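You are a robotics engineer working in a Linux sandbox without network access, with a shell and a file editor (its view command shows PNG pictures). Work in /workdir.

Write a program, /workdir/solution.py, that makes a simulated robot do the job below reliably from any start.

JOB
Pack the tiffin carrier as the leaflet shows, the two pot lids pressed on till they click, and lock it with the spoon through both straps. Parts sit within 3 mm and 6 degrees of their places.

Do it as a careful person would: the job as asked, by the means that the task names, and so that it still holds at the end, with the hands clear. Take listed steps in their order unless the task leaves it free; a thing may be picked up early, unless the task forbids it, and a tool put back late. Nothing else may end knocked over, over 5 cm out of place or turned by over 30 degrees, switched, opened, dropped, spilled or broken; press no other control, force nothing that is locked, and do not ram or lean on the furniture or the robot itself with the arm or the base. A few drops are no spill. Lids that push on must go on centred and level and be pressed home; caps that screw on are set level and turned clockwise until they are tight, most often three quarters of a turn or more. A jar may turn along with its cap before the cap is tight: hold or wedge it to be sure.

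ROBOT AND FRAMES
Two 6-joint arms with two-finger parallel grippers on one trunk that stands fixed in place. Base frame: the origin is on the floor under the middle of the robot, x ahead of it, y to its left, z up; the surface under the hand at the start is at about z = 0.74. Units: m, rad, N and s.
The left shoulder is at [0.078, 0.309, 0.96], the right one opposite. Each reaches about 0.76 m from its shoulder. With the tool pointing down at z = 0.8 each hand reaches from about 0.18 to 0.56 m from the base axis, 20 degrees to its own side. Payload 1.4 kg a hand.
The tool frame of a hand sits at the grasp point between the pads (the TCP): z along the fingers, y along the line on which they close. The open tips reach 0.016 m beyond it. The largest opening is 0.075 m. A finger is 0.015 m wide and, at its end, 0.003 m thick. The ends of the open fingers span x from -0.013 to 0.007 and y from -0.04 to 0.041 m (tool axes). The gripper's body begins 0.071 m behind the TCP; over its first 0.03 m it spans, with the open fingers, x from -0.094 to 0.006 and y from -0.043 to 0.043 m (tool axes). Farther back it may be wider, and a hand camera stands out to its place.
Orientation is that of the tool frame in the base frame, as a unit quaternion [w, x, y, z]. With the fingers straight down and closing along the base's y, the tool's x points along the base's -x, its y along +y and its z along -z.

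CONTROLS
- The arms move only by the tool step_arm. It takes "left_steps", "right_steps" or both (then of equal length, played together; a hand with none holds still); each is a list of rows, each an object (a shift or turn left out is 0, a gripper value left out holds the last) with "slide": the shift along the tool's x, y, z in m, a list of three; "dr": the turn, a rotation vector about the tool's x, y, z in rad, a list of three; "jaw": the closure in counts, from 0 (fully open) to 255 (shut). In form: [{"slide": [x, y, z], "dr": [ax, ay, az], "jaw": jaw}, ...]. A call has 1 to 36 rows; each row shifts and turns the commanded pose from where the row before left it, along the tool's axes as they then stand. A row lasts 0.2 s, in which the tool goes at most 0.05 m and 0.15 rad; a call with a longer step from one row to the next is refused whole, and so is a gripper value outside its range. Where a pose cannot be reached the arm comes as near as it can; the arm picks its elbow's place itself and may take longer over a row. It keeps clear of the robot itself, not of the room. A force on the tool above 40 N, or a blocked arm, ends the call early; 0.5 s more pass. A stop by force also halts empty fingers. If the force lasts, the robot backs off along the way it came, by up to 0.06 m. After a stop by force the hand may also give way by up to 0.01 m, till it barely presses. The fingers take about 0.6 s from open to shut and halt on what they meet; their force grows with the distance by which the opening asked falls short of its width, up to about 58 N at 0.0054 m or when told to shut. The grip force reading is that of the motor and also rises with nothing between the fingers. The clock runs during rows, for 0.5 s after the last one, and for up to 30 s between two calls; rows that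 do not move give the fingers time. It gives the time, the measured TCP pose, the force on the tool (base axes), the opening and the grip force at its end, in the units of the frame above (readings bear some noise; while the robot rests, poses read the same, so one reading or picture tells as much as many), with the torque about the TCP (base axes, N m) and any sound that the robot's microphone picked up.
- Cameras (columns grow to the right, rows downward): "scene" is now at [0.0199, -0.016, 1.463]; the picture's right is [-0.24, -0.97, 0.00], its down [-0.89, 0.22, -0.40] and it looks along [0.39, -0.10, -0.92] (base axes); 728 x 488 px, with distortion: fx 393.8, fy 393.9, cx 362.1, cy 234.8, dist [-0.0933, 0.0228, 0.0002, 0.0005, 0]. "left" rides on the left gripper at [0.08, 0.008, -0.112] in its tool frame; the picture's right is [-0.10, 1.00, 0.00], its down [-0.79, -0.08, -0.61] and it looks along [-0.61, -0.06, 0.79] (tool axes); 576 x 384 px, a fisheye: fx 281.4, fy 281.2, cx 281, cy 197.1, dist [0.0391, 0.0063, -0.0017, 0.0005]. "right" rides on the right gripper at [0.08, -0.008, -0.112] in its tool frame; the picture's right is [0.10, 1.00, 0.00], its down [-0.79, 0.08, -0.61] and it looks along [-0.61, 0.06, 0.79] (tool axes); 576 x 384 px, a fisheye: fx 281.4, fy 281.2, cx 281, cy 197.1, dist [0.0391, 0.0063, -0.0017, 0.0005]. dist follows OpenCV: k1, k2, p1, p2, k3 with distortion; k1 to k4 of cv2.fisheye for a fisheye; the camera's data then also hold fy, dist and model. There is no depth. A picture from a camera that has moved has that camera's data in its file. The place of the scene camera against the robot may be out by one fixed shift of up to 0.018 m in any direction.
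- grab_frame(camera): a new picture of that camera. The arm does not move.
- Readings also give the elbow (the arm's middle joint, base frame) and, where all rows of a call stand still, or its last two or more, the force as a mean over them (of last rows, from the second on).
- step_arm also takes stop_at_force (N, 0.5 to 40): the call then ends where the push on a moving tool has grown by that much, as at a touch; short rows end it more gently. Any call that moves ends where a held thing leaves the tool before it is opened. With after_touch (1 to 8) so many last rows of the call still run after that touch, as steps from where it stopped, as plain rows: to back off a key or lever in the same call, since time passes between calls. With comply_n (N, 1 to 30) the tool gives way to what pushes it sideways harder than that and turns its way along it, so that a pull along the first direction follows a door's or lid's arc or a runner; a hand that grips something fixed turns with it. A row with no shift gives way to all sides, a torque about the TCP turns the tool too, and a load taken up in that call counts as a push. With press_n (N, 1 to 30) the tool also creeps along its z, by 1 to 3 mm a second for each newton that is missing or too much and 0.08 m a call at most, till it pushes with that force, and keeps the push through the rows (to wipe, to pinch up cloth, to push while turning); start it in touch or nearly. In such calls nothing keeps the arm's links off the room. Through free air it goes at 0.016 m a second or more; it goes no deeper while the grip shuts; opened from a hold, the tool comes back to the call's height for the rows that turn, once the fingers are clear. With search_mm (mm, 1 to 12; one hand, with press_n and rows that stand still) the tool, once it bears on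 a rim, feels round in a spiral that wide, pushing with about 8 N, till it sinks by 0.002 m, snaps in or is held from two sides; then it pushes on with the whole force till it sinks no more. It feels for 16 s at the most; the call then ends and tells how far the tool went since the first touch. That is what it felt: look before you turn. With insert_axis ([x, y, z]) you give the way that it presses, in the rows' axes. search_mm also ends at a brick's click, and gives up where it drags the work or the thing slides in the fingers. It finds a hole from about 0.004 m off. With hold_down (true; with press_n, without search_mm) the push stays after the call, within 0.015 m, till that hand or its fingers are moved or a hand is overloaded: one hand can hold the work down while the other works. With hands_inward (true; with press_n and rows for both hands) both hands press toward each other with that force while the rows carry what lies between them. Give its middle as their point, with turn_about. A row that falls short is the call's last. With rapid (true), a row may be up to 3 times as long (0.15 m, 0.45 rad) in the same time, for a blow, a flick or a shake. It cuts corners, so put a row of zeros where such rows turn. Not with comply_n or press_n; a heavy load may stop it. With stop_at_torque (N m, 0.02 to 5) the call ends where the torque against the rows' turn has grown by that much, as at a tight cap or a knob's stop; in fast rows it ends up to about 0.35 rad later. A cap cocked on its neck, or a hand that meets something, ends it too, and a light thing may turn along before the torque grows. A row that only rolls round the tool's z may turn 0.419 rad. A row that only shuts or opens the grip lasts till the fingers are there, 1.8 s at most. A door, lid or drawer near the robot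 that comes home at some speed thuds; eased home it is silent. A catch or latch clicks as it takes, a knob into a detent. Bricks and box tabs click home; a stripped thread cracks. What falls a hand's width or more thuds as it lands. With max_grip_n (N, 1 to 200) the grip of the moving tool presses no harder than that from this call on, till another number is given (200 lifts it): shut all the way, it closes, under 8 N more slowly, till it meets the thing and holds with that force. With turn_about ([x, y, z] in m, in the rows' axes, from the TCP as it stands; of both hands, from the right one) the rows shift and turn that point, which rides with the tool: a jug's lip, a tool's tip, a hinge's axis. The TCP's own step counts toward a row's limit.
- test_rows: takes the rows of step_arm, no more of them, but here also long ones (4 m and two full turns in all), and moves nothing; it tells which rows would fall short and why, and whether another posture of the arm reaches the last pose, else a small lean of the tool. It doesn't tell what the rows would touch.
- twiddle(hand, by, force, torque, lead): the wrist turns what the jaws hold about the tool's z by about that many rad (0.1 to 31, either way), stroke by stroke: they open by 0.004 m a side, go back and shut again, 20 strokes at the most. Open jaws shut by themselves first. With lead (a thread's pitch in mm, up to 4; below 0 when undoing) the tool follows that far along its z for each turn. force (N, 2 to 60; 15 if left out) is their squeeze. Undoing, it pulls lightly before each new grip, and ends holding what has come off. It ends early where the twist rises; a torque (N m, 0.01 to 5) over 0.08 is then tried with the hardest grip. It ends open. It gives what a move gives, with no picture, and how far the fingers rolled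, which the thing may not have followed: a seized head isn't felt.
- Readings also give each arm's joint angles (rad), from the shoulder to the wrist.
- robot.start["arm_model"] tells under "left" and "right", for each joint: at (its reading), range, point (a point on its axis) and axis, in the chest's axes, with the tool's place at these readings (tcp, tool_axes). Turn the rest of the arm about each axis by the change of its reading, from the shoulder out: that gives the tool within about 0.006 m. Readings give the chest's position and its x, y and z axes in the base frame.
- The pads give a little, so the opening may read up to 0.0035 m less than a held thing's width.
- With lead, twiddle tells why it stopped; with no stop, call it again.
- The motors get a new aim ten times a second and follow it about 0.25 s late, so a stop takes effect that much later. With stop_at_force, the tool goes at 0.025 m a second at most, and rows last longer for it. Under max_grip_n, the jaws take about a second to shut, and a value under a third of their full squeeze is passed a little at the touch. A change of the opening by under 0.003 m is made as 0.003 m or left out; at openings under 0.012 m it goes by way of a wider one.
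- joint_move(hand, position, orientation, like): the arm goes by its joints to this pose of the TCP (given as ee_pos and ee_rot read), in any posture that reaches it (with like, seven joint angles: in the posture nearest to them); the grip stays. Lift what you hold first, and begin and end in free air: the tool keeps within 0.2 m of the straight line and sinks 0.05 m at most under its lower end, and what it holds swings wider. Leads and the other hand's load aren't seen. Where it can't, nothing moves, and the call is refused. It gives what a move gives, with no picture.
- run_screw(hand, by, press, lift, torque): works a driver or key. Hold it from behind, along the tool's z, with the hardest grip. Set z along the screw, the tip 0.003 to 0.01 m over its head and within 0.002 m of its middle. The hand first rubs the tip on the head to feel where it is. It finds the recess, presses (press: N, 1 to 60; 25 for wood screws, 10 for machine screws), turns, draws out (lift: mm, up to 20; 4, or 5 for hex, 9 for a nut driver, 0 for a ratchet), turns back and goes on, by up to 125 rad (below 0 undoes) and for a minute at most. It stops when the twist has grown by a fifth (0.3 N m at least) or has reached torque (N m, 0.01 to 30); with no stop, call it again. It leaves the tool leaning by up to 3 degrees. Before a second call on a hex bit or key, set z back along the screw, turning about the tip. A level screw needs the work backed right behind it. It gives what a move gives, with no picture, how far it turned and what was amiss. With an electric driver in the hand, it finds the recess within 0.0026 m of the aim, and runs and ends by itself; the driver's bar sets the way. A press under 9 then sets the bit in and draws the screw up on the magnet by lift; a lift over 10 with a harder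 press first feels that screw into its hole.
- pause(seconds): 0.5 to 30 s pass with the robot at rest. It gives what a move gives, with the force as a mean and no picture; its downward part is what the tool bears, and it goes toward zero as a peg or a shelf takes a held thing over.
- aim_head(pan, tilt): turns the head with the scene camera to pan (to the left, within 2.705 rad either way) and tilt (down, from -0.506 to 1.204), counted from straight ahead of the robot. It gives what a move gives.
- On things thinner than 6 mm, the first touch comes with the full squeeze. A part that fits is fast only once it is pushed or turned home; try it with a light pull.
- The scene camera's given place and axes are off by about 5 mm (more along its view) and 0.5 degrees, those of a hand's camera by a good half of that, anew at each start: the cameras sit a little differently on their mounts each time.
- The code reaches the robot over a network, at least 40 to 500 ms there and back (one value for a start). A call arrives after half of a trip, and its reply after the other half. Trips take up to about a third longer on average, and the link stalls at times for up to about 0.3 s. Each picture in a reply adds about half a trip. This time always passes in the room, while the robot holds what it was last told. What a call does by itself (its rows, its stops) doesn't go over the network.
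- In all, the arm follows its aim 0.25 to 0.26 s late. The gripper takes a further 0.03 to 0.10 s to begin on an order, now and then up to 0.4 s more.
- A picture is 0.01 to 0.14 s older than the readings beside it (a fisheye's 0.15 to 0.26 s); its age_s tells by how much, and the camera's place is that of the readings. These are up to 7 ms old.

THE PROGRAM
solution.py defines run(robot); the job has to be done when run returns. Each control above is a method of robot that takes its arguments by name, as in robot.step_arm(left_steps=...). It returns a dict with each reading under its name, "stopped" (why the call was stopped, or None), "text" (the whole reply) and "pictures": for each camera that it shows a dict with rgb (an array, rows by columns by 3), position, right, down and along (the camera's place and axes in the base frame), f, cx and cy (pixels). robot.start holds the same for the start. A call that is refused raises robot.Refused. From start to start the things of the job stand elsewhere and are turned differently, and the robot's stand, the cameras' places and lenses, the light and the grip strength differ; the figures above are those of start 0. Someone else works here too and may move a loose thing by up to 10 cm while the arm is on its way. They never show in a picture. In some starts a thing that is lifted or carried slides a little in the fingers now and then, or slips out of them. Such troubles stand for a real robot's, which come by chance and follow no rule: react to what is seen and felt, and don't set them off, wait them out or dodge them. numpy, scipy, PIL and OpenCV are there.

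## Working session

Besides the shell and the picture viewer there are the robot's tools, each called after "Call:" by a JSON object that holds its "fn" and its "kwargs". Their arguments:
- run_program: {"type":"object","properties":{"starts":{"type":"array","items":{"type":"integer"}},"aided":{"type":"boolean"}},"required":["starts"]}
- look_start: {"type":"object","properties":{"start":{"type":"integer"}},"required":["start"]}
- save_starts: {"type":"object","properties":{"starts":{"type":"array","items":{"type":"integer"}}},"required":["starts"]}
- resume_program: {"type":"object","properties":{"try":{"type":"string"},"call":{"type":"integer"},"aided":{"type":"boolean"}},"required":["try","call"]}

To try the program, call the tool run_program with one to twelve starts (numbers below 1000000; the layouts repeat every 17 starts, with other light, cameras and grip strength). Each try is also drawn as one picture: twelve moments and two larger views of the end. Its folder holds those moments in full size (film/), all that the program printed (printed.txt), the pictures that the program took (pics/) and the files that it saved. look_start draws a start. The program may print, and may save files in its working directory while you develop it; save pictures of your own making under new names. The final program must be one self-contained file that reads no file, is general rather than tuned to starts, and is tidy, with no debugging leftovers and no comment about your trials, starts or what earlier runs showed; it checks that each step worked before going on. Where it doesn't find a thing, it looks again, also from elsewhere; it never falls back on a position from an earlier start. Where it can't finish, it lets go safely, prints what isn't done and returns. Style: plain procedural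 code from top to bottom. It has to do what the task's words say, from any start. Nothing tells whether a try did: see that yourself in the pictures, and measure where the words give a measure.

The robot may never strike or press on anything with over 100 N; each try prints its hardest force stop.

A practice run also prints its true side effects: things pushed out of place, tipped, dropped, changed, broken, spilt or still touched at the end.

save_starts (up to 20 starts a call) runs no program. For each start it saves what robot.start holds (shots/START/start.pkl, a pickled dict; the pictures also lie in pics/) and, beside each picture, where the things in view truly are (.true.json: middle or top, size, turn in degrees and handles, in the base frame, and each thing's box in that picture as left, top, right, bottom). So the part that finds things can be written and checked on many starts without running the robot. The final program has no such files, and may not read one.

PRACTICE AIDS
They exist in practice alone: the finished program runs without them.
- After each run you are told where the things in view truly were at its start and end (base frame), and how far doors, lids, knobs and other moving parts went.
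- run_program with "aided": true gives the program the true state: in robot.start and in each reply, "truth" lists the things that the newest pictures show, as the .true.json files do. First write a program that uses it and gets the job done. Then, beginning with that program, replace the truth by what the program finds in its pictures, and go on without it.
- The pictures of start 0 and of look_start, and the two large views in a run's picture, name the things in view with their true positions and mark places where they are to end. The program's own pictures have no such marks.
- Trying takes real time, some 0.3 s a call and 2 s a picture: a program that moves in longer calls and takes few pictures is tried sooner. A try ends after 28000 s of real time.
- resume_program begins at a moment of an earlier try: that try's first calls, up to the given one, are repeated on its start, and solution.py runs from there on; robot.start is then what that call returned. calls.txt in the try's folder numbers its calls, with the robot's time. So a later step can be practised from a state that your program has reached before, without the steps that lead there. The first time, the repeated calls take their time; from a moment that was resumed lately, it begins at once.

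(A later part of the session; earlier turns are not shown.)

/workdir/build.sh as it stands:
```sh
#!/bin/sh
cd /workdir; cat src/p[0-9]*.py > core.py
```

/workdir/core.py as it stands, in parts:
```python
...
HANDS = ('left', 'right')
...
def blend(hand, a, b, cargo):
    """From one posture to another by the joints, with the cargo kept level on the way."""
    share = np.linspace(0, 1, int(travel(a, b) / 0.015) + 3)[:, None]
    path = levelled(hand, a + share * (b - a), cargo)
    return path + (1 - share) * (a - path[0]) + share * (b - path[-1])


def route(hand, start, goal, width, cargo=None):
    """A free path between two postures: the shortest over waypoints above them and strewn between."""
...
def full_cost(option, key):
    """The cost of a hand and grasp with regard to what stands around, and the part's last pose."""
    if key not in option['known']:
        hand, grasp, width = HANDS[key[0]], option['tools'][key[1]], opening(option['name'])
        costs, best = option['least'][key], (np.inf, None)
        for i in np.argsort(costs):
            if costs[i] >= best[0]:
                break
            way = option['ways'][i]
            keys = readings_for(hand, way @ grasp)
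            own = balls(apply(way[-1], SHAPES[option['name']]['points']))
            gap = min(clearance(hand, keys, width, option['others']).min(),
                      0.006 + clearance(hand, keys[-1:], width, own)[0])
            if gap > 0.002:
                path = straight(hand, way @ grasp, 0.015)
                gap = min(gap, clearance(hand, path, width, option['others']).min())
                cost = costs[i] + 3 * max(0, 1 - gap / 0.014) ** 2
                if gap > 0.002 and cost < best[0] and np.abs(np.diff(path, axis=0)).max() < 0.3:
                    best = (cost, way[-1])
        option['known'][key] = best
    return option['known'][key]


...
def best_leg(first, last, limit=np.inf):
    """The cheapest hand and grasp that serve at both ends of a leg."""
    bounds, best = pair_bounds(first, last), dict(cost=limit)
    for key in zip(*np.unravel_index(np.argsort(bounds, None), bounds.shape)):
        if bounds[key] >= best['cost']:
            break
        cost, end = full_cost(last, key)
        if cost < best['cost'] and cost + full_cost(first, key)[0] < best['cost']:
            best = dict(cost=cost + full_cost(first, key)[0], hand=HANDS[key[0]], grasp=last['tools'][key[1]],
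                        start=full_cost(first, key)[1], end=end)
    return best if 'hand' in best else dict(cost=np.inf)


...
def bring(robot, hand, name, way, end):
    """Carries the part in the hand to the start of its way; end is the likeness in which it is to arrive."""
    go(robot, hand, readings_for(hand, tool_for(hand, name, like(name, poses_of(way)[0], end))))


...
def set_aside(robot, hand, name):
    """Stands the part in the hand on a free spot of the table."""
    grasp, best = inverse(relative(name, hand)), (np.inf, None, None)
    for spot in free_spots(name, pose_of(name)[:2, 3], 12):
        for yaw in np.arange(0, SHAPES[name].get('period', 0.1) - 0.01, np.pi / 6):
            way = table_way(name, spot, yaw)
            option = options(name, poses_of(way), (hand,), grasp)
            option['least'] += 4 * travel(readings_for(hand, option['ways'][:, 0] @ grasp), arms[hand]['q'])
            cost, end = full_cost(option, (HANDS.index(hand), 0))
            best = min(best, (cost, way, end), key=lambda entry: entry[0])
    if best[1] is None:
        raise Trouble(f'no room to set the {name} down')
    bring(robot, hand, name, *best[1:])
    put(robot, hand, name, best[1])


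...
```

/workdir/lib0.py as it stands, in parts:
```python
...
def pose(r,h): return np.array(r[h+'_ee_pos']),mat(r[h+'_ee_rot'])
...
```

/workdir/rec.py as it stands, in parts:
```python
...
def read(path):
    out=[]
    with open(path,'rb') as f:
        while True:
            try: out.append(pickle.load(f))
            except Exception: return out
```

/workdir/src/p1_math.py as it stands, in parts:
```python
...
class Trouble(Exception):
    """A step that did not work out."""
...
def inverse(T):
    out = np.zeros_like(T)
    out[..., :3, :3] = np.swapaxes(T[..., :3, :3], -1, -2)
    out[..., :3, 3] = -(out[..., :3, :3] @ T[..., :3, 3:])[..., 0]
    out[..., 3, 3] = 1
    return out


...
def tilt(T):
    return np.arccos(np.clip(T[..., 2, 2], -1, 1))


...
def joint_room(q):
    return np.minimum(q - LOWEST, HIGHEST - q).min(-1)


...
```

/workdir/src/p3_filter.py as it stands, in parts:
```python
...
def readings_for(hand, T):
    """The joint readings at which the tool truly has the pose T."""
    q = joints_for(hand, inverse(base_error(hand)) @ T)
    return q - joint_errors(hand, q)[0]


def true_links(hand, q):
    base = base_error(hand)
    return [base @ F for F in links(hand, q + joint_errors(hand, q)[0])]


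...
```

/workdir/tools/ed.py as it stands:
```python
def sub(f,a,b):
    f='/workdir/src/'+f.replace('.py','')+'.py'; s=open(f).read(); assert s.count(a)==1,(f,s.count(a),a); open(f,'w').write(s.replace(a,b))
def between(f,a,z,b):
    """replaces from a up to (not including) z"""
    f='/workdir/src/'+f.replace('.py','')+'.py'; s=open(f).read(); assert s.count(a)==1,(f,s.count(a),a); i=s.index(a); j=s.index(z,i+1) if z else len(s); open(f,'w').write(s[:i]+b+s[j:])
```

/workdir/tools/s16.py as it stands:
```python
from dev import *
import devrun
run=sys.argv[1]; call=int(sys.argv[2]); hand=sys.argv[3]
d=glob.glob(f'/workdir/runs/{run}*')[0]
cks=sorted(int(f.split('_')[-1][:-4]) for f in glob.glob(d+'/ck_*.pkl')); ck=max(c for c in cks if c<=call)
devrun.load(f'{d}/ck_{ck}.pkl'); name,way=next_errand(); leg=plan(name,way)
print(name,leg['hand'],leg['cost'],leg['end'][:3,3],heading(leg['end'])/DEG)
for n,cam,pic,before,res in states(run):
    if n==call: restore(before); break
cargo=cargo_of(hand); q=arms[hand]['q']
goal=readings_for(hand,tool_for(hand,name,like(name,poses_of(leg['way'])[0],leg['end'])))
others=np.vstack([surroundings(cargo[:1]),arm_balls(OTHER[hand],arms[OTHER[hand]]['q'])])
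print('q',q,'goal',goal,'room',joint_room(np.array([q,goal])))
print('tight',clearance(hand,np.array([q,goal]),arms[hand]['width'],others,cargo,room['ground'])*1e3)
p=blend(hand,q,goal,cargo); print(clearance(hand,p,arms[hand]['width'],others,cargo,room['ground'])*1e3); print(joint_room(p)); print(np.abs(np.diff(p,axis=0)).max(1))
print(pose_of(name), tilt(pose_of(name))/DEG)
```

```bash
cd /workdir; cat src/p6_find.py; cat src/p1_math.py
```

```text
# ---------------------------------------------------------------- finding the parts

PLAN_X, PLAN_Y = np.arange(0.14, 0.8, 0.002), np.arange(-0.78, 0.62, 0.002)
KINDS = [TIERS, INNER_LIDS] + [(name,) for name in SHAPES if name not in TIERS + INNER_LIDS]


def plan_view(xs, ys, z):
    return np.stack(np.meshgrid(xs, ys, [z], indexing='ij'), -1)[:, :, 0]


def pixels(picture, points):
    """Where points of the room lie in a picture, and which of them it shows."""
    X = apply(inverse(camera_located(picture)[0]), points)
    uv = project(picture, X).reshape(-1, points.shape[-2], 2)
    return uv, (sample(picture['clear'], uv) > 0) & (X[..., 2] > 0)


def add_hues(picture):
    """Notes for each pixel the logarithms of red and green over blue, less the table's, and if it shows the table."""
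    logs = np.log(picture['image'] + 2)
    logs[..., :2] -= logs[..., 2:]
    uv, shown = pixels(picture, block_points(range(200, 600, 10), range(-500, 500, 10), (1000 * TABLE,)))
    tones = sample(logs, uv)[shown]
    logs -= np.median(tones[tones[:, 0] <= np.median(tones[:, 0])], 0)
    picture['hues'] = logs[..., :2].copy()
    picture['table'] = (np.abs(logs - (0.02, 0.01, -0.2)) < (0.15, 0.09, 0.65)).all(-1).astype(np.uint8)


def merit(picture, name, fit):
    """How well a fit bears out that the part stands there on the table: outline, colour and surroundings."""
    if not fit['found']:
        return 0
    shape, T = SHAPES[name], camera_located(picture)[0] @ fit['pose']
    uv, shown = pixels(picture, apply(T, shape['patch']))
    shown &= sample(picture['image'], uv).max(-1) < 245
    hue = np.array(shape.get('hue', STEEL_HUE))
    off = np.median(sample(picture['hues'], uv)[shown], 0) - hue if shown.mean() > 0.5 else 0.2 * hue
    uv, shown = pixels(picture, apply(T, ring_points(shape['radius'] + 14, (-shape.get('raised', 0),))))
    bare = sample(picture['table'], uv)[shown].sum() / (shown.sum() + 1)
    tinge = min(0.3, (off @ unit(hue[::-1] * (1, -1)) / 0.3) ** 2) if shape.get('pure') else 0
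    return fit['found'] / (len(fit['edges']) + 4) - 1.5 * (off @ off) / (hue @ hue) - tinge - 1.5 * max(0, 0.45 - bare)


def rough_places(picture, name, count):
    """Where on the table the level outline of a part best fits a picture that is laid flat."""
    shape = SHAPES[name]
    edges = shape['edges'][(shape['edges'][:, 16] > 0) & (shape['edges'][:, 8] == 1)]
    edges = edges[edges[:, 2] == np.median(edges[:, 2])]
    ground = shape.get('raised', 0) * MM + TABLE
    uv, shown = pixels(picture, plan_view(PLAN_X, PLAN_Y, ground + edges[0, 2]))
    flat = cv2.GaussianBlur(sample(picture['image'], uv) @ edges[0, 12:15].astype(np.float32), (0, 0), 0.8)
    slope = np.stack(np.gradient(flat), -1)
    slope *= shown[..., None]
    slope /= np.linalg.norm(slope, axis=-1, keepdims=True) + 4
    half = int(shape['radius']) // 2 + 2
    slope = cv2.copyMakeBorder(slope, half, half, half, half, cv2.BORDER_CONSTANT)
    yaws = np.arange(0, shape['period'], 3 * DEG) if shape['girth'] < shape['radius'] / 2 else [0]
    best, best_yaw = np.full(flat.shape, -np.inf), np.zeros(flat.shape)
    for yaw in yaws:
        turned, stencil = moved(edges, turn('z', yaw)), np.zeros((2 * half + 1, 2 * half + 1, 2), np.float32)
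        np.add.at(stencil, tuple((turned[:, :2] / 0.002 + half).round().astype(int).T), -turned[:, 9:11])
        score = cv2.matchTemplate(slope, stencil, cv2.TM_CCORR) / len(edges)
        best, best_yaw = np.maximum(best, score), np.where(score > best, yaw, best_yaw)
    places = []
    while len(places) < count and best.max() > 0.15:
        i, j = np.unravel_index(np.argmax(best), best.shape)
        places.append(shift(PLAN_X[i], PLAN_Y[j], ground) @ turn('z', best_yaw[i, j]))
        best[max(0, i - 10):i + 11, max(0, j - 10):j + 11] = 0
    return places


def sighting(picture, name, place, in_view):
    """The fit of a part from a rough place, with the best of all its headings."""
    shape, sigma = SHAPES[name], standing(name, 3, 2)
    sigma[2] += 0.3 * np.sqrt(np.diag(belief['P'])[AT['scene']][2]) * (picture['camera'] == 'scene')
    fit = refit(picture, name, place, sigma, in_view)
    if 'period' in shape and fit['found']:
        headings = fit['place'] @ turn('z', np.arange(0, 2 * np.pi, DEG))
        fit = best_refit(picture, name, likeliest(picture, name, headings, shape['edges'], 3), sigma, in_view)
    return fit


def overlap(name, T, other, place):
    """Whether two parts would stand on each other."""
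    spines = [apply(pose, block_points(np.linspace(-1, 1, 9) * (SHAPES[part]['radius'] - SHAPES[part]['girth']), [0], [0]))
              for part, pose in ((name, T), (other, place))]
    return cdist(spines[0][:, :2], spines[1][:, :2]).min() < 0.75 * (SHAPES[name]['girth'] + SHAPES[other]['girth']) * MM


def search(picture, verdict, names):
    """Looks all over the table for the named parts, and enters each where it fits better than it did."""
    in_view = blockers(picture['camera'])
    in_view = ({name: back for name, back in in_view[0].items() if name not in names}, in_view[1])
    taken = {name: pose_of(name) for name in in_view[0] if things[name]['carrier'] == 'table'}
    offers = [(merit(picture, name, verdict[name]) + 0.12, name, pose_of(name), None) for name in names if name in verdict]
    offers += [(0, name, pose_of(name), None) for name in names if name in things and name not in verdict]
    for kind in KINDS:
        sought = [name for name in kind if name in names]
        for place in rough_places(picture, kind[0], len(kind) + 4) if sought else ():
            if not any(overlap(kind[0], place, *other) for other in taken.items()):
                fit = sighting(picture, kind[0], place, in_view)
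                if fit['found'] and len(fit['edges']) > 0.7 * facing(SHAPES[kind[0]]['edges'], fit['pose']).sum():
                    offers += [(merit(picture, name, fit), name, fit['place'], fit) for name in sought]
    note_offers(offers)
    for worth, name, place, fit in sorted(offers, key=lambda offer: -offer[0]):
        if name in taken or (fit and worth < SHAPES[name].get('sure', 0.55)) or any(overlap(name, place, *other) for other in taken.items()):
            continue
        taken[name] = place
        if fit:
            enter(picture, name, place)
    for name in set(names) - set(taken):
        things.pop(name, None)


def enter(picture, name, place):
    """Takes a part into the filter at the place where a picture shows it."""
    T = upright(inverse(pose_of('table')) @ place)
    T[2, 3] = SHAPES[name].get('raised', 0) * MM
    set_thing(name, 'table', T, standing(name, 15, 4 if 'period' in SHAPES[name] else 0.01))
    fit = match(picture, SHAPES[name]['edges'], located(name), blockers(picture['camera']))
    if convincing(fit):
        absorb(fit)


# ---------------------------------------------------------------- whatever else stands on the table

MAP_X, MAP_Y, MAP_Z = np.arange(0.21, 0.95, 0.01), np.arange(-0.9, 0.8, 0.01), TABLE + np.arange(0, 0.3, 0.01)


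def carve(picture, solid):
    """Clears the cells of the room through which a picture shows the table or a known part."""
    eye, sight = camera_located(picture)[0], 0.7 if picture['camera'] in SIDE else 1.5
    free = cv2.morphologyEx(picture['table'], cv2.MORPH_CLOSE, np.ones((2, 2))) * np.float32(sight)
    for name in things:
        top = apply(pose_of(name), np.vstack([SHAPES[name]['points'], SHAPES[name]['edges'][:, :3]]))
        X = apply(inverse(eye), np.vstack([top, top * (1, 1, 0) + TABLE * UP]))
        if X[:, 2].min() > 0.03:
            hull, far = cv2.convexHull(project(picture, X).round().astype(np.int32)), np.linalg.norm(X, axis=1).max()
            patch = cv2.fillConvexPoly(np.zeros_like(free), hull, min(sight, far + 0.03))
            free = np.maximum(free, cv2.dilate(patch, np.ones((9, 9))))
    free = cv2.erode(free * picture['clear'], cv2.getStructuringElement(cv2.MORPH_ELLIPSE, (9, 9)))
    for level, z in zip(solid, MAP_Z):
        cells = plan_view(MAP_X, MAP_Y, z)
        uv, shown = pixels(picture, cells)
        level &= ~(shown & (np.linalg.norm(cells - eye[:3, 3], axis=-1) < sample(free, uv)))


def map_room(solid):
    """Keeps the surface of what is left standing on the table, and the wall at the table's right end."""
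    room['wall'] = MAP_Y[np.argmax((~solid[0]).sum(0) > 8)]
    solid[:3] = np.maximum.accumulate(solid[2::-1])[::-1]
    solid = np.minimum.accumulate(solid)
    k, i, j = np.nonzero(solid & ~binary_erosion(solid, border_value=1) & (MAP_Y > room['wall'] + 0.03))
    kept = (k < 5) | ((k + i + j) % 2 == 0)
    rest = apply(pose_of('spoon'), block_points(np.linspace(-58, 48, 12), (-11, 11), (0,)))
    room['clutter'] = balls(np.vstack([np.c_[MAP_X[i], MAP_Y[j], MAP_Z[k]][kept], rest]), 0.004)


# ---------------------------------------------------------------- looking around

VIEWS = [(hand, x, y * SIDE[hand], yaw * SIDE[hand]) for hand in ('right', 'left')
         for x, y, yaw in ((0.28, 0.44, -0.25), (0.3, 0.33, 0.35), (0.42, 0.22, 0), (0.3, 0.1, -0.7))]


def inspect(robot, camera, thorough=False):
    """Takes a picture and searches it for the parts that are missing or no longer where they were."""
    picture = picture_of(robot, camera)
    if camera in SIDE:
        study_fingers(picture)
    verdict = study(picture)
    add_hues(picture)
    doubted = [name for name in verdict if things[name]['carrier'] == 'table' and (thorough or not verdict[name]['good'])]
    search(picture, verdict, missing() + [name for name in doubted if name != 'frame' or not packed('rice tier')])
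    return dict(picture, verdict=verdict)


def packed(name):
    return name in things and things[name].get('packed', False)


def carrier_seen(verdict):
    return any(fit['good'] for name, fit in verdict.items() if name == 'frame' or packed(name))


def missing():
    return [name for name in SHAPES if name not in things]


def view_from(robot, view, thorough=False):
    hand, x, y, yaw = view
    park(robot, OTHER[hand])
    go(robot, hand, readings_for(hand, shift(x, y, 1.05) @ pointing(yaw, 0.08)), 0.075)
    return inspect(robot, hand, thorough)


def find_missing(robot):
    """Looks from the head and then from one viewpoint after another, till every part has been seen."""
    for aside in (0, 0.05):
        for hand in SIDE:
            if missing():
                park(robot, hand)
        if missing():
            inspect(robot, 'scene')
        for hand, x, y, yaw in VIEWS:
            if missing():
                view_from(robot, (hand, x + aside, y, yaw - 6 * aside * SIDE[hand]))
    if missing():
        raise Trouble('not found: ' + ', '.join(missing()))


def check_heading(picture):
    """Turns the loaded carrier in the filter, if the lugs of its top tier show better at another heading."""
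    name = [tier for tier in TIERS if packed(tier)][-1]
    T, in_view = pose_of(name), blockers(picture['camera'])
    other = sighting(picture, name, T, in_view)
    if other['found'] > refit(picture, name, T, spread(1, 1, 0.3, 1), in_view)['found'] + 11:
        angle = wrap(heading(other['place']) - heading(T), np.pi)
        print('   TURNED', round(angle / DEG))
        things['frame']['pose'] = things['frame']['pose'] @ turn('z', angle)
        doubt('frame', spread(1, 0, 0, 2))
        study(picture)


def find_carrier(robot):
    """Looks for the loaded carrier farther and farther around where it stood, from the head and from a hand."""
    for reach in (0, 10, 40):
        for hand in SIDE:
            park(robot, hand)
        for camera in ('scene', 'right'):
            if camera in SIDE:
                x, y = pose_of('frame')[:2, 3]
                go(robot, camera, readings_for(camera, shift(x - 0.06, y, 1.09) @ pointing(0.4, 0.3)), 0.075)
            doubt('frame', spread(reach, 0, 0, reach / 5))
            if carrier_seen(look(robot, camera)):
                return
    raise Trouble('the carrier is not to be seen')


def survey(robot):
    """Finds the parts and maps all else, with the hands above anything that may stand on the table."""
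    room.update(ground=0.98, wall=-0.63, clutter=np.zeros((0, 4)), tried={})
    for hand in SIDE:
        slide(robot, hand, [shift(z=max(0.01, 1.06 - pose_of(hand)[2, 3])) @ pose_of(hand)], 0.15)
    for hand in SIDE:
        park(robot, hand)
    robot.aim_head(pan=-0.05, tilt=1.1)
    room['head'] = inspect(robot, 'scene')['position']
    solid = np.ones((len(MAP_Z), len(MAP_X), len(MAP_Y)), bool)
    for view in VIEWS:
        carve(view_from(robot, view, thorough=True), solid)
    park(robot, 'left')
    find_missing(robot)
    carve(inspect(robot, 'scene'), solid)
    map_room(solid)
    room['ground'] = TABLE + 0.04


def note_offers(offers):
    pass
"""Pack a tiffin carrier with two soft arms.

The leaflet's order: frame, rice tier, inner lid, curry tier, inner lid, chapati tier, inner lid,
empty tier, two pots, their lids, top lid, handle, spoon.

One Kalman filter holds the pose of every part and the errors of the arms and cameras; each picture
updates it by fitting the parts' outlines. Grasps and paths are searched against a model of the
hands. Poses are 4x4 matrices in metres; the shapes of parts and hands are given in millimetres.
"""
import contextlib
import itertools

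import cv2
import numpy as np
from scipy.ndimage import binary_erosion
from scipy.sparse.csgraph import dijkstra
from scipy.spatial import ConvexHull
from scipy.spatial.distance import cdist
from scipy.spatial.transform import Rotation

MM = 0.001
DEG = np.pi / 180
TABLE, STAND_TOP, STAND_FRONT = 0.74, 0.86, 0.16
HANDS = ('left', 'right')
SIDE = {'left': 1, 'right': -1}
OTHER = {'left': 'right', 'right': 'left'}
rng = np.random.default_rng(0)


class Trouble(Exception):
    """A step that did not work out."""


# ---------------------------------------------------------------- poses

def shift(x=0.0, y=0.0, z=0.0):
    x, y, z = np.broadcast_arrays(x, y, z)
    T = np.zeros(x.shape + (4, 4)) + np.eye(4)
    T[..., 0, 3], T[..., 1, 3], T[..., 2, 3] = x, y, z
    return T


def turn(axis, angle):
    i, j = {'x': (1, 2), 'y': (2, 0), 'z': (0, 1)}[axis]
    T = np.zeros(np.shape(angle) + (4, 4)) + np.eye(4)
    T[..., i, i] = T[..., j, j] = np.cos(angle)
    T[..., j, i] = np.sin(angle)
    T[..., i, j] = -np.sin(angle)
    return T


def inverse(T):
    out = np.zeros_like(T)
    out[..., :3, :3] = np.swapaxes(T[..., :3, :3], -1, -2)
    out[..., :3, 3] = -(out[..., :3, :3] @ T[..., :3, 3:])[..., 0]
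    out[..., 3, 3] = 1
    return out


def apply(T, points):
    return points @ np.swapaxes(T[..., :3, :3], -1, -2) + T[..., None, :3, 3]


def to_pose(six):
    T = shift(*six[:3])
    T[:3, :3] = cv2.Rodrigues(np.array(six[3:], float))[0]
    return T


def to_six(T):
    return np.concatenate([T[..., :3, 3], Rotation.from_matrix(T[..., :3, :3]).as_rotvec()], -1)


def adjoint(T):
    """Carries a small motion (shift, turn) from the axes of T to the axes that T is given in."""
    A = np.zeros((6, 6))
    A[:3, :3] = A[3:, 3:] = T[:3, :3]
    A[:3, 3:] = np.cross(T[:3, 3], T[:3, :3].T).T
    return A


def heading(T):
    return np.arctan2(T[..., 1, 0], T[..., 0, 0])


def tilt(T):
    return np.arccos(np.clip(T[..., 2, 2], -1, 1))


def upright(T):
    return shift(*T[:3, 3]) @ turn('z', heading(T))


def wrap(angle, period=2 * np.pi):
    return (angle + period / 2) % period - period / 2


def unit(v):
    return v / (np.linalg.norm(v, axis=-1, keepdims=True) + 1e-12)


def spread(sideways, up, tilt_deg, yaw_deg):
    return np.array([sideways * MM, sideways * MM, up * MM, tilt_deg * DEG, tilt_deg * DEG, yaw_deg * DEG])


def grid(*axes):
    return [g.ravel() for g in np.meshgrid(*axes, indexing='ij')]


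# ---------------------------------------------------------------- the arms' geometry

DOWN = np.diag([-1.0, 1.0, -1.0, 1.0])
SHOULDER = {hand: shift(0.06, 0.3 * side, 0.96) for hand, side in SIDE.items()}
UPPER, FORE, CRANK, WRIST = 0.264, np.hypot(0.245, 0.06), np.arctan2(0.06, 0.245), 0.074
TOOL = shift(-0.044, 0, -0.1663) @ DOWN
PINCH = shift(z=0.009)
MOUNT = {'left': to_pose([0.08, 0.008, -0.112, -0.4967, -0.5478, 1.6014]),
         'right': to_pose([0.08, -0.008, -0.112, -0.5337, -0.4841, 1.4151])}
LOWEST = np.array([-2.0, -1.2, CRANK + 0.35, -1.535, 0.035, -2.059])
HIGHEST = np.array([2.0, 2.05, 3.05, 1.535, 3.106, 2.059])
LINK_MASSES = [(1, 1.3, (0, 0, 0.132)), (2, 1.0, (0.13, 0, 0.05)), (3, 0.45, (0, 0, -0.05)),
               (4, 0.35, (0, 0, -0.03)), (5, 0.75, (-0.02, 0, -0.08))]


def links(hand, q):
    """The frames of the six joints and of the tool, for one or many sets of joint angles."""
    side, square = SIDE[hand], np.pi / 2
    q = np.moveaxis(q, -1, 0)
    steps = [SHOULDER[hand] @ turn('z', -side * q[0]),
             shift(0.02) @ turn('y', q[1]),
             shift(z=UPPER) @ turn('y', q[2] - square),
             shift(0.245, 0, 0.06) @ turn('y', q[3] - square),
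             shift(z=-WRIST) @ turn('x', side * (q[4] - square)),
             turn('z', side * q[5]), TOOL]
    return list(itertools.accumulate(steps, np.matmul))


def joint_twists(hand, frames):
    """The motion (shift at the origin, turn) that each joint gives the tool, one row a joint."""
    signs = np.array([-SIDE[hand], 1, 1, 1, SIDE[hand], SIDE[hand]])[:, None]
    axes = signs * np.stack([F[..., :3, i] for F, i in zip(frames, (2, 1, 1, 1, 0, 2))], -2)
    points = np.stack([F[..., :3, 3] for F in frames[:6]], -2)
    return np.concatenate([np.cross(points, axes), axes], -1)


def torques(twists, point, force):
    wrench = np.concatenate([np.broadcast_to(force, point.shape), np.cross(point, force)], -1)
    return (twists @ wrench[..., None])[..., 0]


def own_weight(frames, twists):
    total = 0
    for link, mass, middle in LINK_MASSES:
        point = apply(frames[link], np.array([middle]))[..., 0, :]
        total = total + torques(twists, point, (0, 0, -9.81 * mass)) * (np.arange(6) <= link)
    return total


def joints_for(hand, T):
    """Joint angles that give the tool's pose; out of reach, the elbow is left straight."""
    side = SIDE[hand]
    wrist = inverse(SHOULDER[hand]) @ T @ inverse(TOOL)
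    swing = np.arctan2(wrist[..., 1, 3], wrist[..., 0, 3])
    local = turn('z', -swing) @ wrist
    along = -local[..., :3, 2]
    aside = np.arcsin(np.clip(along[..., 1], -1, 1))
    pitch = np.arctan2(along[..., 0], along[..., 2]) % (2 * np.pi)
    out = local[..., 0, 3] - 0.02 - WRIST * np.sin(pitch)
    up = local[..., 2, 3] - WRIST * np.cos(pitch)
    bend = np.arccos(np.clip((out ** 2 + up ** 2 - UPPER ** 2 - FORE ** 2) / (2 * UPPER * FORE), -1, 1))
    lift = np.arctan2(out, up) - np.arctan2(FORE * np.sin(bend), UPPER + FORE * np.cos(bend))
    roll = heading(turn('x', -aside) @ turn('y', np.pi - pitch) @ local)
    return np.stack([-side * swing, lift, bend + CRANK, pitch - lift - bend - CRANK,
                     np.pi / 2 + side * aside, side * roll], -1)


def joint_room(q):
    return np.minimum(q - LOWEST, HIGHEST - q).min(-1)


def pointing(yaw, lean):
    """The tool leaning from straight down toward the heading yaw, its closing line level."""
    return turn('z', yaw) @ turn('y', -lean) @ DOWN
```

```bash
cd /workdir; cat src/p2_models.py
```

```text
# ---------------------------------------------------------------- shapes
# An outline is a list of edge samples, one row each: place, tangent, normal of the face that it
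# bounds, the way out of that face, the colour (r, g, b) by which the face exceeds what lies beyond
# it (zeros: unknown), whether it shows only as a silhouette (-1: never as one), whether it has to be
# there, and the pixels by which blur moves it outward.

STEEL, DARK, ANY = (1, 0, 0), (-0.45, -0.55, -0.7), (0, 0, 0)
RED, GREEN = (1.4, -1.0, -0.2), (-0.4, 1.7, -1.1)
STEEL_HUE = (0.4, 0.19)
UP = np.array([0.0, 0.0, 1.0])


def edge(place, tangent, face, outward, colour, silhouette=False, needed=True, blur=0.0):
    columns = [np.broadcast_to(c, place.shape) for c in (place * MM, tangent, face, outward, colour)]
    return np.hstack(columns + [np.tile([silhouette, needed, blur], (len(place), 1))])


def spokes(count):
    angle = (np.arange(count) + 0.5) * 2 * np.pi / count
    return np.c_[np.cos(angle), np.sin(angle), 0 * angle]


def circle_edge(radius, z, colour, y=0, hole=False, **flags):
    out = spokes(int(np.clip(2 * radius, 20, 80)))
    return edge(out * radius + (0, y, z), np.cross(UP, out), UP, -out if hole else out, colour, **flags)


def foot_edge(radius, z, colour, **flags):
    out = spokes(int(np.clip(2 * radius, 20, 80)))
    return edge(out * radius + (0, 0, z), np.cross(UP, out), out, -UP, colour, **flags)


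def flank_edges(radius, heights, colour, **flags):
    """The two sides of an upright cylinder, wherever it is seen from."""
    out = np.repeat(spokes(36), len(heights), 0)
    place = out * radius + np.tile(heights, 36)[:, None] * UP
    before, after = apply(turn('z', -5 * DEG), out), apply(turn('z', 5 * DEG), out)
    return np.vstack([edge(place, UP, a, b, colour, True, **flags) for a, b in ((before, after), (after, before))])


def line_edge(start, end, count, face, outward, colour, **flags):
    start, end = np.array(start, float), np.array(end, float)
    place = start + (np.arange(count)[:, None] + 0.5) / count * (end - start)
    return edge(place, unit(end - start), face, unit(np.array(outward, float)), colour, **flags)


def polygon_edges(corners, z, colour, gap, **flags):
    """A level face: corners counter-clockwise for its outline, clockwise for a hole in it."""
    parts = []
    for a, b in zip(corners, corners[1:]):
        count = max(1, round(np.hypot(b[0] - a[0], b[1] - a[1]) / gap))
        parts.append(line_edge((*a, z), (*b, z), count, UP, (b[1] - a[1], a[0] - b[0], 0), colour, **flags))
    return np.vstack(parts)


def plate_edges(top, thickness):
    """A plate with the given top face, before a background of any brightness; its sides lie in shade."""
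    far, near = top.copy(), top.copy()
    far[:, 12:16], near[:, 15] = (0, 0, 0, 1), -1
    foot = moved(far, shift(z=-thickness * MM))
    foot[:, 6:9], foot[:, 9:12], foot[:, 16] = top[:, 9:12], -UP, 0
    return np.vstack([far, near, foot])


def moved(edges, T):
    out = edges.copy()
    out[:, :3] = apply(T, edges[:, :3])
    out[:, 3:12] = (edges[:, 3:12].reshape(-1, 3) @ T[:3, :3].T).reshape(-1, 9)
    return out


def both_ends(edges):
    return np.vstack([edges, moved(edges, turn('z', np.pi))])


def both_sides(edges):
    return np.vstack([edges, moved(edges, np.diag([1.0, -1.0, 1.0, 1.0]))])


def ring_points(radius, heights, gap=9):
    out = spokes(max(8, int(2 * np.pi * radius / gap)))
    return np.vstack([out * radius + (0, 0, z) for z in heights]) * MM


def block_points(xs, ys, zs):
    return np.column_stack(grid(xs, ys, zs)) * MM


def disc_points(radii, z):
    return np.vstack([ring_points(radius, (z,), 6) for radius in radii])


def tier_shape(hue, empty=False):
    lug = polygon_edges([(57.5, 9.85), (65.9, 9.85), (65.9, 12.3), (57.5, 12.3)], 48, STEEL, 1.7, needed=False, blur=0.5)
    return dict(edges=[circle_edge(55.75, 50.7, STEEL, blur=0.73), both_ends(both_sides(lug)),
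                       foot_edge(56.1, 5, ANY, needed=False)],
                walls=[(55, 2, 50)], discs=[(55, 3 if empty else 30)], radius=67, height=51,
                points=[ring_points(56, (51, 28), 7), block_points((-65, 65), (-11, 11), (47,))], girth=60,
                hold=(0, 55.2, 42), around=range(-60, 61, 12), facings=(0, 180), thickness=4, spare=8,
                mass=0.15 if empty else 0.3, period=np.pi, patch=disc_points((8, 16, 24, 32), 30), hue=hue)


def frame_shape():
    strap = []
    for x, face in ((62, (1, 0, 0)), (59, (-1, 0, 0))):
        side = line_edge((x, 8, 15), (x, 8, 218), 24, face, (0, 1, 0), ANY, silhouette=True, needed=False)
        flat = line_edge((x, 8, 15), (x, 8, 218), 24, (0, 1, 0), face, ANY, silhouette=True, needed=False)
        bevel = line_edge((x, 8, 220), (x, 2.5, 228), 3, face, (0, 0.82, 0.57), ANY, silhouette=True, needed=False)
        slot = [line_edge((x, 5.5, 211), (x, 5.5, 215.5), 2, face, (0, -1, 0), ANY, needed=False),
                line_edge((x, 0, 216), (x, 5, 216), 2, face, -UP, ANY, needed=False)]
        strap += [both_ends(both_sides(part)) for part in (side, flat, bevel, *slot)]
    heights = np.r_[np.arange(12, 222, 11), 225]
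    return dict(edges=[circle_edge(61.8, 3.3, STEEL, blur=0.23)] + strap, discs=[(56, 8)], radius=62, height=228,
                boxes=[((59.3, -7.5, 3), (61.7, 7.5, 221)), ((-61.7, -7.5, 3), (-59.3, 7.5, 221))],
                points=[ring_points(60, (6,)), block_points((-60.5, 60.5), (-8, 8), heights)],
                girth=62, hold=(60.5, 0, 185), facings=(90, -90), thickness=4, spare=8.5, mass=0.25, period=np.pi,
                patch=disc_points((20, 40), 3))


def inner_lid_shape():
    return dict(edges=[circle_edge(52.2, 2.4, STEEL, blur=-0.15), circle_edge(8.9, 13.1, DARK, silhouette=True, blur=-0.35),
                       flank_edges(8.9, (5, 8.5, 12), DARK, blur=-0.15), foot_edge(9.1, 2, DARK, blur=-0.1)],
                walls=[(7.3, 2, 14.5)], discs=[(51, 1.5), (7.3, 14.5)], radius=52, height=15,
                points=[ring_points(50, (2,), 20), ring_points(8, (14,))],
                girth=52, hold=(0, 0, 12), thickness=18, spare=8, mass=0.04, patch=disc_points((30, 42), 2))


def top_lid_shape():
    return dict(edges=[circle_edge(56.1, 8.7, STEEL, blur=0.1), circle_edge(19.2, 20.3, ANY, needed=False),
                       flank_edges(19.2, (13, 17), ANY, needed=False)],
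                walls=[(18.8, 9, 20.5)], discs=[(56, 8), (18.8, 20.5)], radius=57, height=21,
                points=[ring_points(56, (9,), 15), ring_points(19.5, (21,))],
                girth=57, hold=(0, 0, 18.5), thickness=38, spare=7, mass=0.08, patch=disc_points((35, 45), 9))


def cup_shape(radius, height, edges, hue, hold, mass):
    return dict(edges=edges, walls=[(radius - 0.7, 0.5, height - 0.5)], discs=[(radius - 0.7, height - 0.5)],
                radius=radius, height=height, points=[ring_points(radius, (height,), 7), block_points([0], [0], [height])],
                girth=radius, hold=(0, 0, hold), thickness=2 * radius, spare=5, mass=mass, grip=32,
                patch=disc_points((6, 12), height), hue=hue, pure=True)


def pot_shape(colour, hue):
    """The glossy wall mirrors what is around it; only the rim has the pot's colour for sure."""
    rim = circle_edge(20.3, 26, colour)
    edges = [circle_edge(20.3, 26, colour, silhouette=True), foot_edge(20.3, 26, colour, needed=False),
             flank_edges(19.95, range(4, 25, 4), colour, needed=False)]
    return dict(cup_shape(20.3, 26, edges, hue, 22, 0.035), aloft=np.vstack([rim, moved(rim, turn('z', np.pi / 40))]))


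def pot_lid_shape(colour, hue):
    edges = [circle_edge(22.6, 11, colour, silhouette=True), flank_edges(22.7, (2, 5.5, 9), colour, needed=False),
             foot_edge(22.6, 0, colour, needed=False), foot_edge(22.7, 10.8, colour, needed=False)]
    return dict(cup_shape(22.8, 11, edges, hue, 10, 0.006), sure=0.47)


def handle_shape():
    lying = shift(z=41 * MM) @ turn('y', np.pi / 2)
    plate = polygon_edges([(0, -15), (69, -15), (69, 15), (0, 15)], 3.4, STEEL, 5, blur=0.1)
    slot = polygon_edges([(57.7, -9), (57.7, 9), (63.2, 9), (63.2, -9), (57.7, -9)], 3.3, STEEL, 5, needed=False)
    bar = [moved(flank_edges(7.5, np.linspace(-30, 30, 9), DARK, needed=False), lying),
           both_ends(moved(circle_edge(7.5, 35, DARK, silhouette=True, needed=False), lying))]
    return dict(edges=[both_ends(plate), both_ends(slot), *bar],
                aloft=np.vstack([both_ends(plate_edges(plate, 3.2)), both_ends(slot * (np.arange(18) != 12)), *bar]),
                boxes=[((-68, -14, 0.5), (68, 14, 2.3)), ((-34, -6, 35), (34, 6, 47))], radius=71, height=49,
                points=[block_points(np.linspace(-69, 69, 11), (-15, 15), (3,)),
                        block_points(np.linspace(-35, 35, 7), (-5, 5), (47,))],
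                girth=18, hold=(0, 0, 39), rolls=range(-24, 25, 12), thickness=15, spare=8, mass=0.08, period=np.pi, sure=0.68,
                patch=block_points((-52, -48, -44, 44, 48, 52), (-10, -5, 0, 5, 10), (3,)))


def spoon_shape():
    angle = np.linspace(-160, 160, 25) * DEG
    bowl = list(zip(71.5 + 21 * np.cos(angle), 14 * np.sin(angle)))
    shaft = [(50, 4), (-85, 4), (-92.5, 2), (-92.5, -2), (-85, -4), (50, -4)]
    bowl, shaft = polygon_edges(bowl, 6, STEEL, 5, blur=0.1), polygon_edges(shaft, 6, STEEL, 4, blur=0.3)
    return dict(edges=[bowl, shaft], aloft=np.vstack([bowl * (np.arange(18) != 12), plate_edges(shaft, 2.5)]),
                boxes=[((-90, -3, 4), (55, 3, 5.3)), ((57, -9, 3), (86, 9, 5.3))], radius=93, height=6,
                points=[block_points(np.linspace(-92, 92, 15), (0,), (6,)), block_points((71,), (-14, 14), (6,))],
                girth=14, hold=(72, 0, -1), facings=(0, 180), rolls=range(-8, 9, 4), bad_roll=4, thickness=28, spare=7,
                mass=0.025, period=2 * np.pi,
                creep=np.array([0.3 * MM, 0.05 * MM, 0.3 * MM, 0.3 * DEG, 0.6 * DEG, 0.08 * DEG]),
                raised=10, unsteady=spread(0, 5, 1.2, 0), nose=-90, tap=1.9, sure=0.8, patch=block_points(range(60, 85, 4), (-6, -3, 0, 3, 6), (6,)))


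def finger_edges(hand):
    """The outline of the open fingers, as the hand's own camera sees it."""
    outer_path = [(7, 11), (7, -11), (7, -16), (7, -34), (7, -51), (7, -54), (7, -60)]
    inner_path = [(-9, 12), (-14, 7), (-20, 0), (-34, -15), (-48, -26)]
    parts = []
    for side, (outer, inner, tip) in zip((SIDE[hand], -SIDE[hand]), FINGER_OUTLINE):
        for path, ys, outward in ((outer_path, outer, side), (inner_path, inner, -side)):
            corners = [np.array((x, side * y, z)) for (x, z), y in zip(path, ys)]
            parts += [line_edge(a, b, int(abs(a[2] - b[2]) / 3), (1, 0, 0), (0, outward, 0), DARK)
                      for a, b in zip(corners, corners[1:])]
        parts.append(line_edge((5, side * 39, tip), (5, side * 37.5, tip), 2, (1, 0, 0), UP, DARK))
    return np.vstack(parts)


FINGER_OUTLINE = [((40.4, 44.2, 45.7, 53.4, 60.2, 60.3, 60.4), (37.9, 38.0, 38.0, 39.0, 40.4), 16.3),
                  ((40.3, 44.2, 45.8, 53.4, 60.5, 62.0, 62.2), (38.1, 38.1, 38.2, 39.3, 41.1), 16.3)]
TIERS = ('rice tier', 'curry tier', 'chapati tier', 'empty tier')
INNER_LIDS = ('inner lid 1', 'inner lid 2', 'inner lid 3')
SHAPES = {'frame': frame_shape(), 'top lid': top_lid_shape(), 'handle': handle_shape(), 'spoon': spoon_shape(),
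          'red pot': pot_shape(RED, (1.47, 0.39)), 'green pot': pot_shape(GREEN, (0.71, 0.84)),
          'red lid': pot_lid_shape(RED, (1.52, 0.23)), 'green lid': pot_lid_shape(GREEN, (0.35, 0.72)),
          'rice tier': tier_shape((0.58, 0.3)), 'curry tier': tier_shape((1.9, 1.33)),
          'chapati tier': tier_shape((1.1, 0.66)), 'empty tier': tier_shape(STEEL_HUE, empty=True),
          **{name: inner_lid_shape() for name in INNER_LIDS}}
SHAPES = {name: dict(shape, edges=np.vstack(shape['edges']), points=np.vstack(shape['points']))
          for name, shape in SHAPES.items()}


def convex(corners):
    """A convex piece: its bounding planes, and points along its edges."""
    corners = np.array(corners, float)
    planes = np.unique(ConvexHull(corners).equations.round(6), axis=0)
    between = np.array([a + (b - a) * f for a, b in itertools.combinations(corners, 2) for f in (0.33, 0.67)])
    return dict(planes=planes, corners=corners, outline=np.vstack([corners, between]))


def finger_pieces(side):
    sections = [(16, -6, 2.5), (-12, -31, 7), (-30, -53, 15), (-45, -92, 22), (-68, -96, 27)]
    return [convex([(x * MM, side * y * MM, z * MM) for z, back, thick in pair for x in (back, 7) for y in (0, thick)])
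            for pair in zip(sections, sections[1:])]


FINGERS = {side: finger_pieces(side) for side in (1, -1)}
PALM = convex(block_points((-96, 7), (-43, 43), (-84, -60)))


def hand_pieces(width):
    """The convex pieces of a gripper, each with its shift along the closing line."""
    return [(PALM, 0.0)] + [(piece, side * width / 2) for side in FINGERS for piece in FINGERS[side]]


def arm_rods(hand, frames):
    """The rest of an arm as rods with round ends: their starts, their ends and their radii."""
    eye = 8 * SIDE[hand]
    rods = [(1, (0, 0, 0), (0, 0, 264), 45), (2, (0, 0, 0), (40, 0, 55), 45), (2, (40, 0, 55), (245, 0, 60), 38),
            (3, (0, 0, 0), (62, 0, -74), 36), (3, (45, 0, -74), (68, 0, -74), 41),
            (6, (-44, 0, -90), (-44, 0, -180), 30), (6, (-82, 0, -88), (-60, 0, -88), 19),
            (6, (-15, 0, -118), (80, eye, -118), 5), (6, (87, eye, -118), (88, eye, -118), 18)]
    ends = np.stack([apply(frames[link], np.array([a, b]) * MM) for link, a, b, _ in rods], -3)
    return ends[..., 0, :], ends[..., 1, :], np.array([rod[3] for rod in rods]) * MM
```

```bash
cd /workdir/tools; export OMP_NUM_THREADS=1; (python s13.py 023_start52 023_start54 023_start56 023_start58 023_start61 023_start64 027_start68 027_start70 027_start72 > /tmp/s13a.txt 2>&1 &) ; (python s13.py 027_start74 027_start76 027_start77 027_start79 027_start80 027_start81 027_start82 027_start83 027_start84 > /tmp/s13b.txt 2>&1 &); sleep 240; cat /tmp/s13a.txt /tmp/s13b.txt
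```

```text
023_start52 L 1 wall -0.62 []: gred r c6.3 l-16 r0 b2.03 >gre | spon r c2.1 l16 r0 b0.95 >fra | legs 21 202s
023_start54 L 3 wall -0.62 []: inn3 r c4.8 l46 r0 b0.70 >cha | spon r c3.7 l0 r-4 b0.76 >fra | legs 21 26s
027_start74 L 6 wall -0.64 []: redd r c6.1 l46 r0 b1.57 >red | spon r c2.9 l-0 r0 b1.06 >fra | legs 21 38s
027_start76 L 8 wall -0.72 []: spon r c4.1 l0 r-4 b0.71 >fra | legs 21 35s
027_start77 L 9 wall -0.77 []: redd l c12.4 l-8 r0 b0.46 >tab | spon r c1.9 l32 r0 b0.83 >tab | spon r c1.2 l-0 r0 b0.87 >fra | legs 20 106s
027_start79 L 11 wall -0.72 []: spon r c6.7 l-8 r-4 b0.57 >fra | legs 21 53s
```

```bash
sleep 420; cat /tmp/s13a.txt; echo; cat /tmp/s13b.txt
```

```text
023_start52 L 1 wall -0.62 []: gred r c6.3 l-16 r0 b2.03 >gre | spon r c2.1 l16 r0 b0.95 >fra | legs 21 202s
023_start54 L 3 wall -0.62 []: inn3 r c4.8 l46 r0 b0.70 >cha | spon r c3.7 l0 r-4 b0.76 >fra | legs 21 26s
023_start56 L 5 wall -0.72 []: redt l c5.1 l50 r0 b0.78 >tab | spon r c6.0 l24 r-4 b0.55 >fra | legs 22 30s
023_start58 L 7 wall -0.73 []: inn3 r c6.9 l46 r0 b0.59 >cha | spon r c6.3 l-8 r-4 b0.58 >fra | legs 21 43s
023_start61 L 10 wall -0.63 []: spon r c1.8 l16 r0 b0.95 >fra | legs 22 39s
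023_start64 L 13 wall -0.74 []: curr l c7.2 l53 r0 b0.66 >tab | spon r c9.2 l-8 r-8 b0.58 >fra | legs 19 29s
027_start68 L 0 wall -0.73 []: spon r c1.9 l32 r0 b0.88 >tab | spon r c1.2 l-0 r0 b1.10 >fra | legs 22 69s
027_start70 L 2 wall -0.67 []: redt l c8.3 l53 r0 b0.58 >tab | spon r c7.3 l-8 r-8 b0.72 >fra | legs 23 34s
027_start72 L 4 wall -0.69 []: redt l c7.9 l53 r0 b0.60 >tab | spon r c10.6 l-8 r-8 b0.51 >fra | legs 21 28s

027_start74 L 6 wall -0.64 []: redd r c6.1 l46 r0 b1.57 >red | spon r c2.9 l-0 r0 b1.06 >fra | legs 21 38s
027_start76 L 8 wall -0.72 []: spon r c4.1 l0 r-4 b0.71 >fra | legs 21 35s
027_start77 L 9 wall -0.77 []: redd l c12.4 l-8 r0 b0.46 >tab | spon r c1.9 l32 r0 b0.83 >tab | spon r c1.2 l-0 r0 b0.87 >fra | legs 20 106s
027_start79 L 11 wall -0.72 []: spon r c6.7 l-8 r-4 b0.57 >fra | legs 21 53s
027_start80 L 12 wall -0.77 []: redd r c5.4 l40 r0 b1.64 >red | spon r c3.9 l-8 r-4 b0.77 >fra | legs 18 53s
027_start81 L 13 wall -0.73 []: curr l c10.0 l53 r0 b0.50 >tab | spon r c10.0 l-8 r-8 b0.54 >fra | legs 20 31s
027_start82 L 14 wall -0.63 []: redd r c7.4 l-16 r0 b1.70 >red | spon r c2.9 l-8 r0 b0.78 >fra | legs 21 89s
027_start83 L 15 wall -0.74 []: spon r c10.2 l40 r-8 b0.57 >fra | legs 20 32s
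027_start84 L 16 wall -0.78 []: redd r c5.8 l46 r0 b1.03 >red | spon r c12.5 l-8 r-8 b0.44 >fra | legs 19 34s
```

```bash
cd /workdir/tools; export OMP_NUM_THREADS=1; cat >> s16.py <<'E'
t0=time.time()
for i in range(3):
    try: p=route(hand,q,goal,arms[hand]['width'],cargo); print('route ok',len(p),time.time()-t0, 'max tilt',(tilt(true_links(hand,p)[6]@cargo[1])/DEG).max())
    except Trouble as e: print(e,time.time()-t0)
E
python s16.py 027_start79 39 right; python s16.py 027_start82 331 left
```

```text
frame right 1.562480889575573 [ 0.4 -0.1  0.7] -140.99999999999997
q [0.2 0.6 1.1 1.3 1.2 1.9] goal [ 0.7  0.2  1.7  1.3  2.  -1.5] room [0.2 0.2]
tight [14.9 28. ]
[14.9 15.5  9.7 10.6 11.5 12.4 13.3 14.1 14.9 15.7 16.4 17.2 17.8 18.5 19.  19.5 21.8 27.9 28.3 28.6 28.9 29.1 29.3 29.5 29.6 29.6 29.7 29.7 29.6 29.5 29.4 29.3 29.1 28.9 28.6 28.3 28. ]
[ 0.2  0.2  0.1  0.1  0.  -0.  -0.1 -0.1 -0.1 -0.2 -0.2 -0.2 -0.2 -0.3 -0.3 -0.3 -0.3 -0.3 -0.3 -0.3 -0.3 -0.3 -0.3 -0.2 -0.2 -0.2 -0.2 -0.1 -0.1 -0.1 -0.   0.   0.1  0.1  0.2  0.2  0.2]
[0.1 0.1 0.1 0.1 0.1 0.1 0.1 0.1 0.1 0.1 0.1 0.1 0.1 0.1 0.1 0.1 0.1 0.1 0.1 0.1 0.1 0.1 0.1 0.1 0.1 0.1 0.1 0.1 0.1 0.1 0.1 0.1 0.1 0.1 0.1 0.1]
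[[ 1.   0.1  0.   0.4]
 [-0.1  1.   0.  -0.1]
 [-0.  -0.   1.   0.8]
 [ 0.   0.   0.   1. ]] 0.4560870430859395
no free way for the right hand 1.0922508239746094
no free way for the right hand 2.2459614276885986
no free way for the right hand 3.342076063156128
inner lid 3 left 1.925173377941686 [0.4 0.1 0.7] 29.999999999999996
q [ 0.7  1.   1.   0.9  1.9 -1.9] goal [0.4 0.9 1.2 1.2 1.2 0.9] room [0.2 0.4]
tight [10.9 17.4]
[10.9 11.5 19.2 19.3 19.5 19.6 19.6 19.7 19.7 19.8 19.8 19.7 19.7 19.7 19.6 19.5 19.5 19.4 19.4 19.4 19.4 19.4 19.4 19.5 18.7 17.4]
[0.2 0.3 0.4 0.4 0.4 0.4 0.3 0.3 0.3 0.2 0.2 0.1 0.1 0.1 0.1 0.1 0.1 0.1 0.1 0.1 0.2 0.2 0.2 0.3 0.3 0.4]
[0.1 0.1 0.1 0.1 0.1 0.1 0.1 0.1 0.1 0.1 0.1 0.1 0.1 0.1 0.1 0.1 0.1 0.1 0.1 0.1 0.1 0.1 0.1 0.1 0.1]
[[-0.9  0.5  0.   0.5]
 [-0.5 -0.9 -0.   0. ]
 [-0.  -0.   1.   0.8]
 [ 0.   0.   0.   1. ]] 1.292593490601497
route ok 44 0.12321162223815918 max tilt 1.292593490601497
route ok 32 0.23839259147644043 max tilt 1.292593490601497
route ok 32 0.3478820323944092 max tilt 1.292593490601497
```

```bash
cd /workdir/tools; export OMP_NUM_THREADS=1; python - <<'E'
from ed import *
f='p4_plan.py'
import os
print(open('ed.py').read())
E
```

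```text
def sub(f,a,b):
    f='/workdir/src/'+f.replace('.py','')+'.py'; s=open(f).read(); assert s.count(a)==1,(f,s.count(a),a); open(f,'w').write(s.replace(a,b))
def between(f,a,z,b):
    """replaces from a up to (not including) z"""
    f='/workdir/src/'+f.replace('.py','')+'.py'; s=open(f).read(); assert s.count(a)==1,(f,s.count(a),a); i=s.index(a); j=s.index(z,i+1) if z else len(s); open(f,'w').write(s[:i]+b+s[j:])
```

```bash
cd /workdir/tools; export OMP_NUM_THREADS=1; python - <<'E'
from ed import *
f='p4_plan'
sub(f,'''    """The cost of a hand and grasp with regard to what stands around, and the part's last pose."""''','''    """The cost of a hand and grasp with regard to what stands around, and the part's poses in their best likeness."""''')
sub(f,"best = (cost, way[-1])","best = (cost, way)")
between(f,"        cost, end = full_cost(last, key)\n","    return best if 'hand' in best","""        cost, arrival = full_cost(last, key)
        if cost < best['cost'] and cost + full_cost(first, key)[0] < best['cost']:
            hand, grasp, departure = HANDS[key[0]], last['tools'][key[1]], full_cost(first, key)[1]
            transit = blend(hand, *readings_for(hand, np.array([departure[0], arrival[0]]) @ grasp), (None, inverse(grasp)))
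            cost += full_cost(first, key)[0] + 20 * max(0, 0.03 - joint_room(transit).min())
            if cost < best['cost']:
                best = dict(cost=cost, hand=hand, grasp=grasp, start=departure[-1], end=arrival[-1])
""")
f='p7_work'
sub(f,"""            cost, end = full_cost(option, (HANDS.index(hand), 0))
            best = min(best, (cost, way, end), key=lambda entry: entry[0])
    if best[1] is None:
        raise Trouble(f'no room to set the {name} down')
    bring(robot, hand, name, *best[1:])
""","""            cost, poses = full_cost(option, (HANDS.index(hand), 0))
            best = min(best, (cost, way, poses), key=lambda entry: entry[0])
    if best[1] is None:
        raise Trouble(f'no room to set the {name} down')
    bring(robot, hand, name, best[1], best[2][-1])
""")
E
cd ..; ./build.sh; cd tools; python s16.py 027_start79 39 right | head -3; cat s15.py
```

```text
frame right 0.18697429109862507 [ 0.3 -0.4  0.7] 59.99999999999999
q [0.2 0.6 1.1 1.3 1.2 1.9] goal [-0.2  0.6  1.2  1.8  1.5  0.3] room [ 0.2 -0.3]
tight [14.9 28. ]
from dev import *
U=np.r_[[1e3]*3,[1/DEG]*3]
run=sys.argv[1]; calls=[int(a) for a in sys.argv[2:]]; ims=[]
for n,cam,pic,before,res in states(run):
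    if n in calls:
        restore(before); p=prepare(pic,cam); p['clear']=open_view(p); name=cargo_of(cam)[0]
        iv=blockers(cam); fit=match(p,outline_of(name),located(name),iv); t0=time.time(); o=after_slip(p,name,fit,iv); print(round(time.time()-t0,2),end=" ")
        print(n,name,'fit',round(fit['found']),len(fit['edges']),round(fit['share'],2),round(fit['surprise']),'slip',round(o['found']),len(o['edges']),round(o['share'],2),to_six(inverse(pose_of(name))@o['place'])*U, 'unc',uncertainty(name,cam)*U)
        ims.append(label(draw(p,{name:o},1.5),f'{n} slip'))
        doubt(name,spread(4,4,4,6)); f=match(p,outline_of(name),located(name),iv)
        print('   wide',round(f['found']),len(f['edges']),round(f['share'],2),round(f['surprise']),to_six(inverse(pose_of(name))@camera_located(p)[0]@f['pose'])*U)
        ims.append(label(draw(p,{name:f},1.5),f'{n} wide'))
sheet(ims)
```

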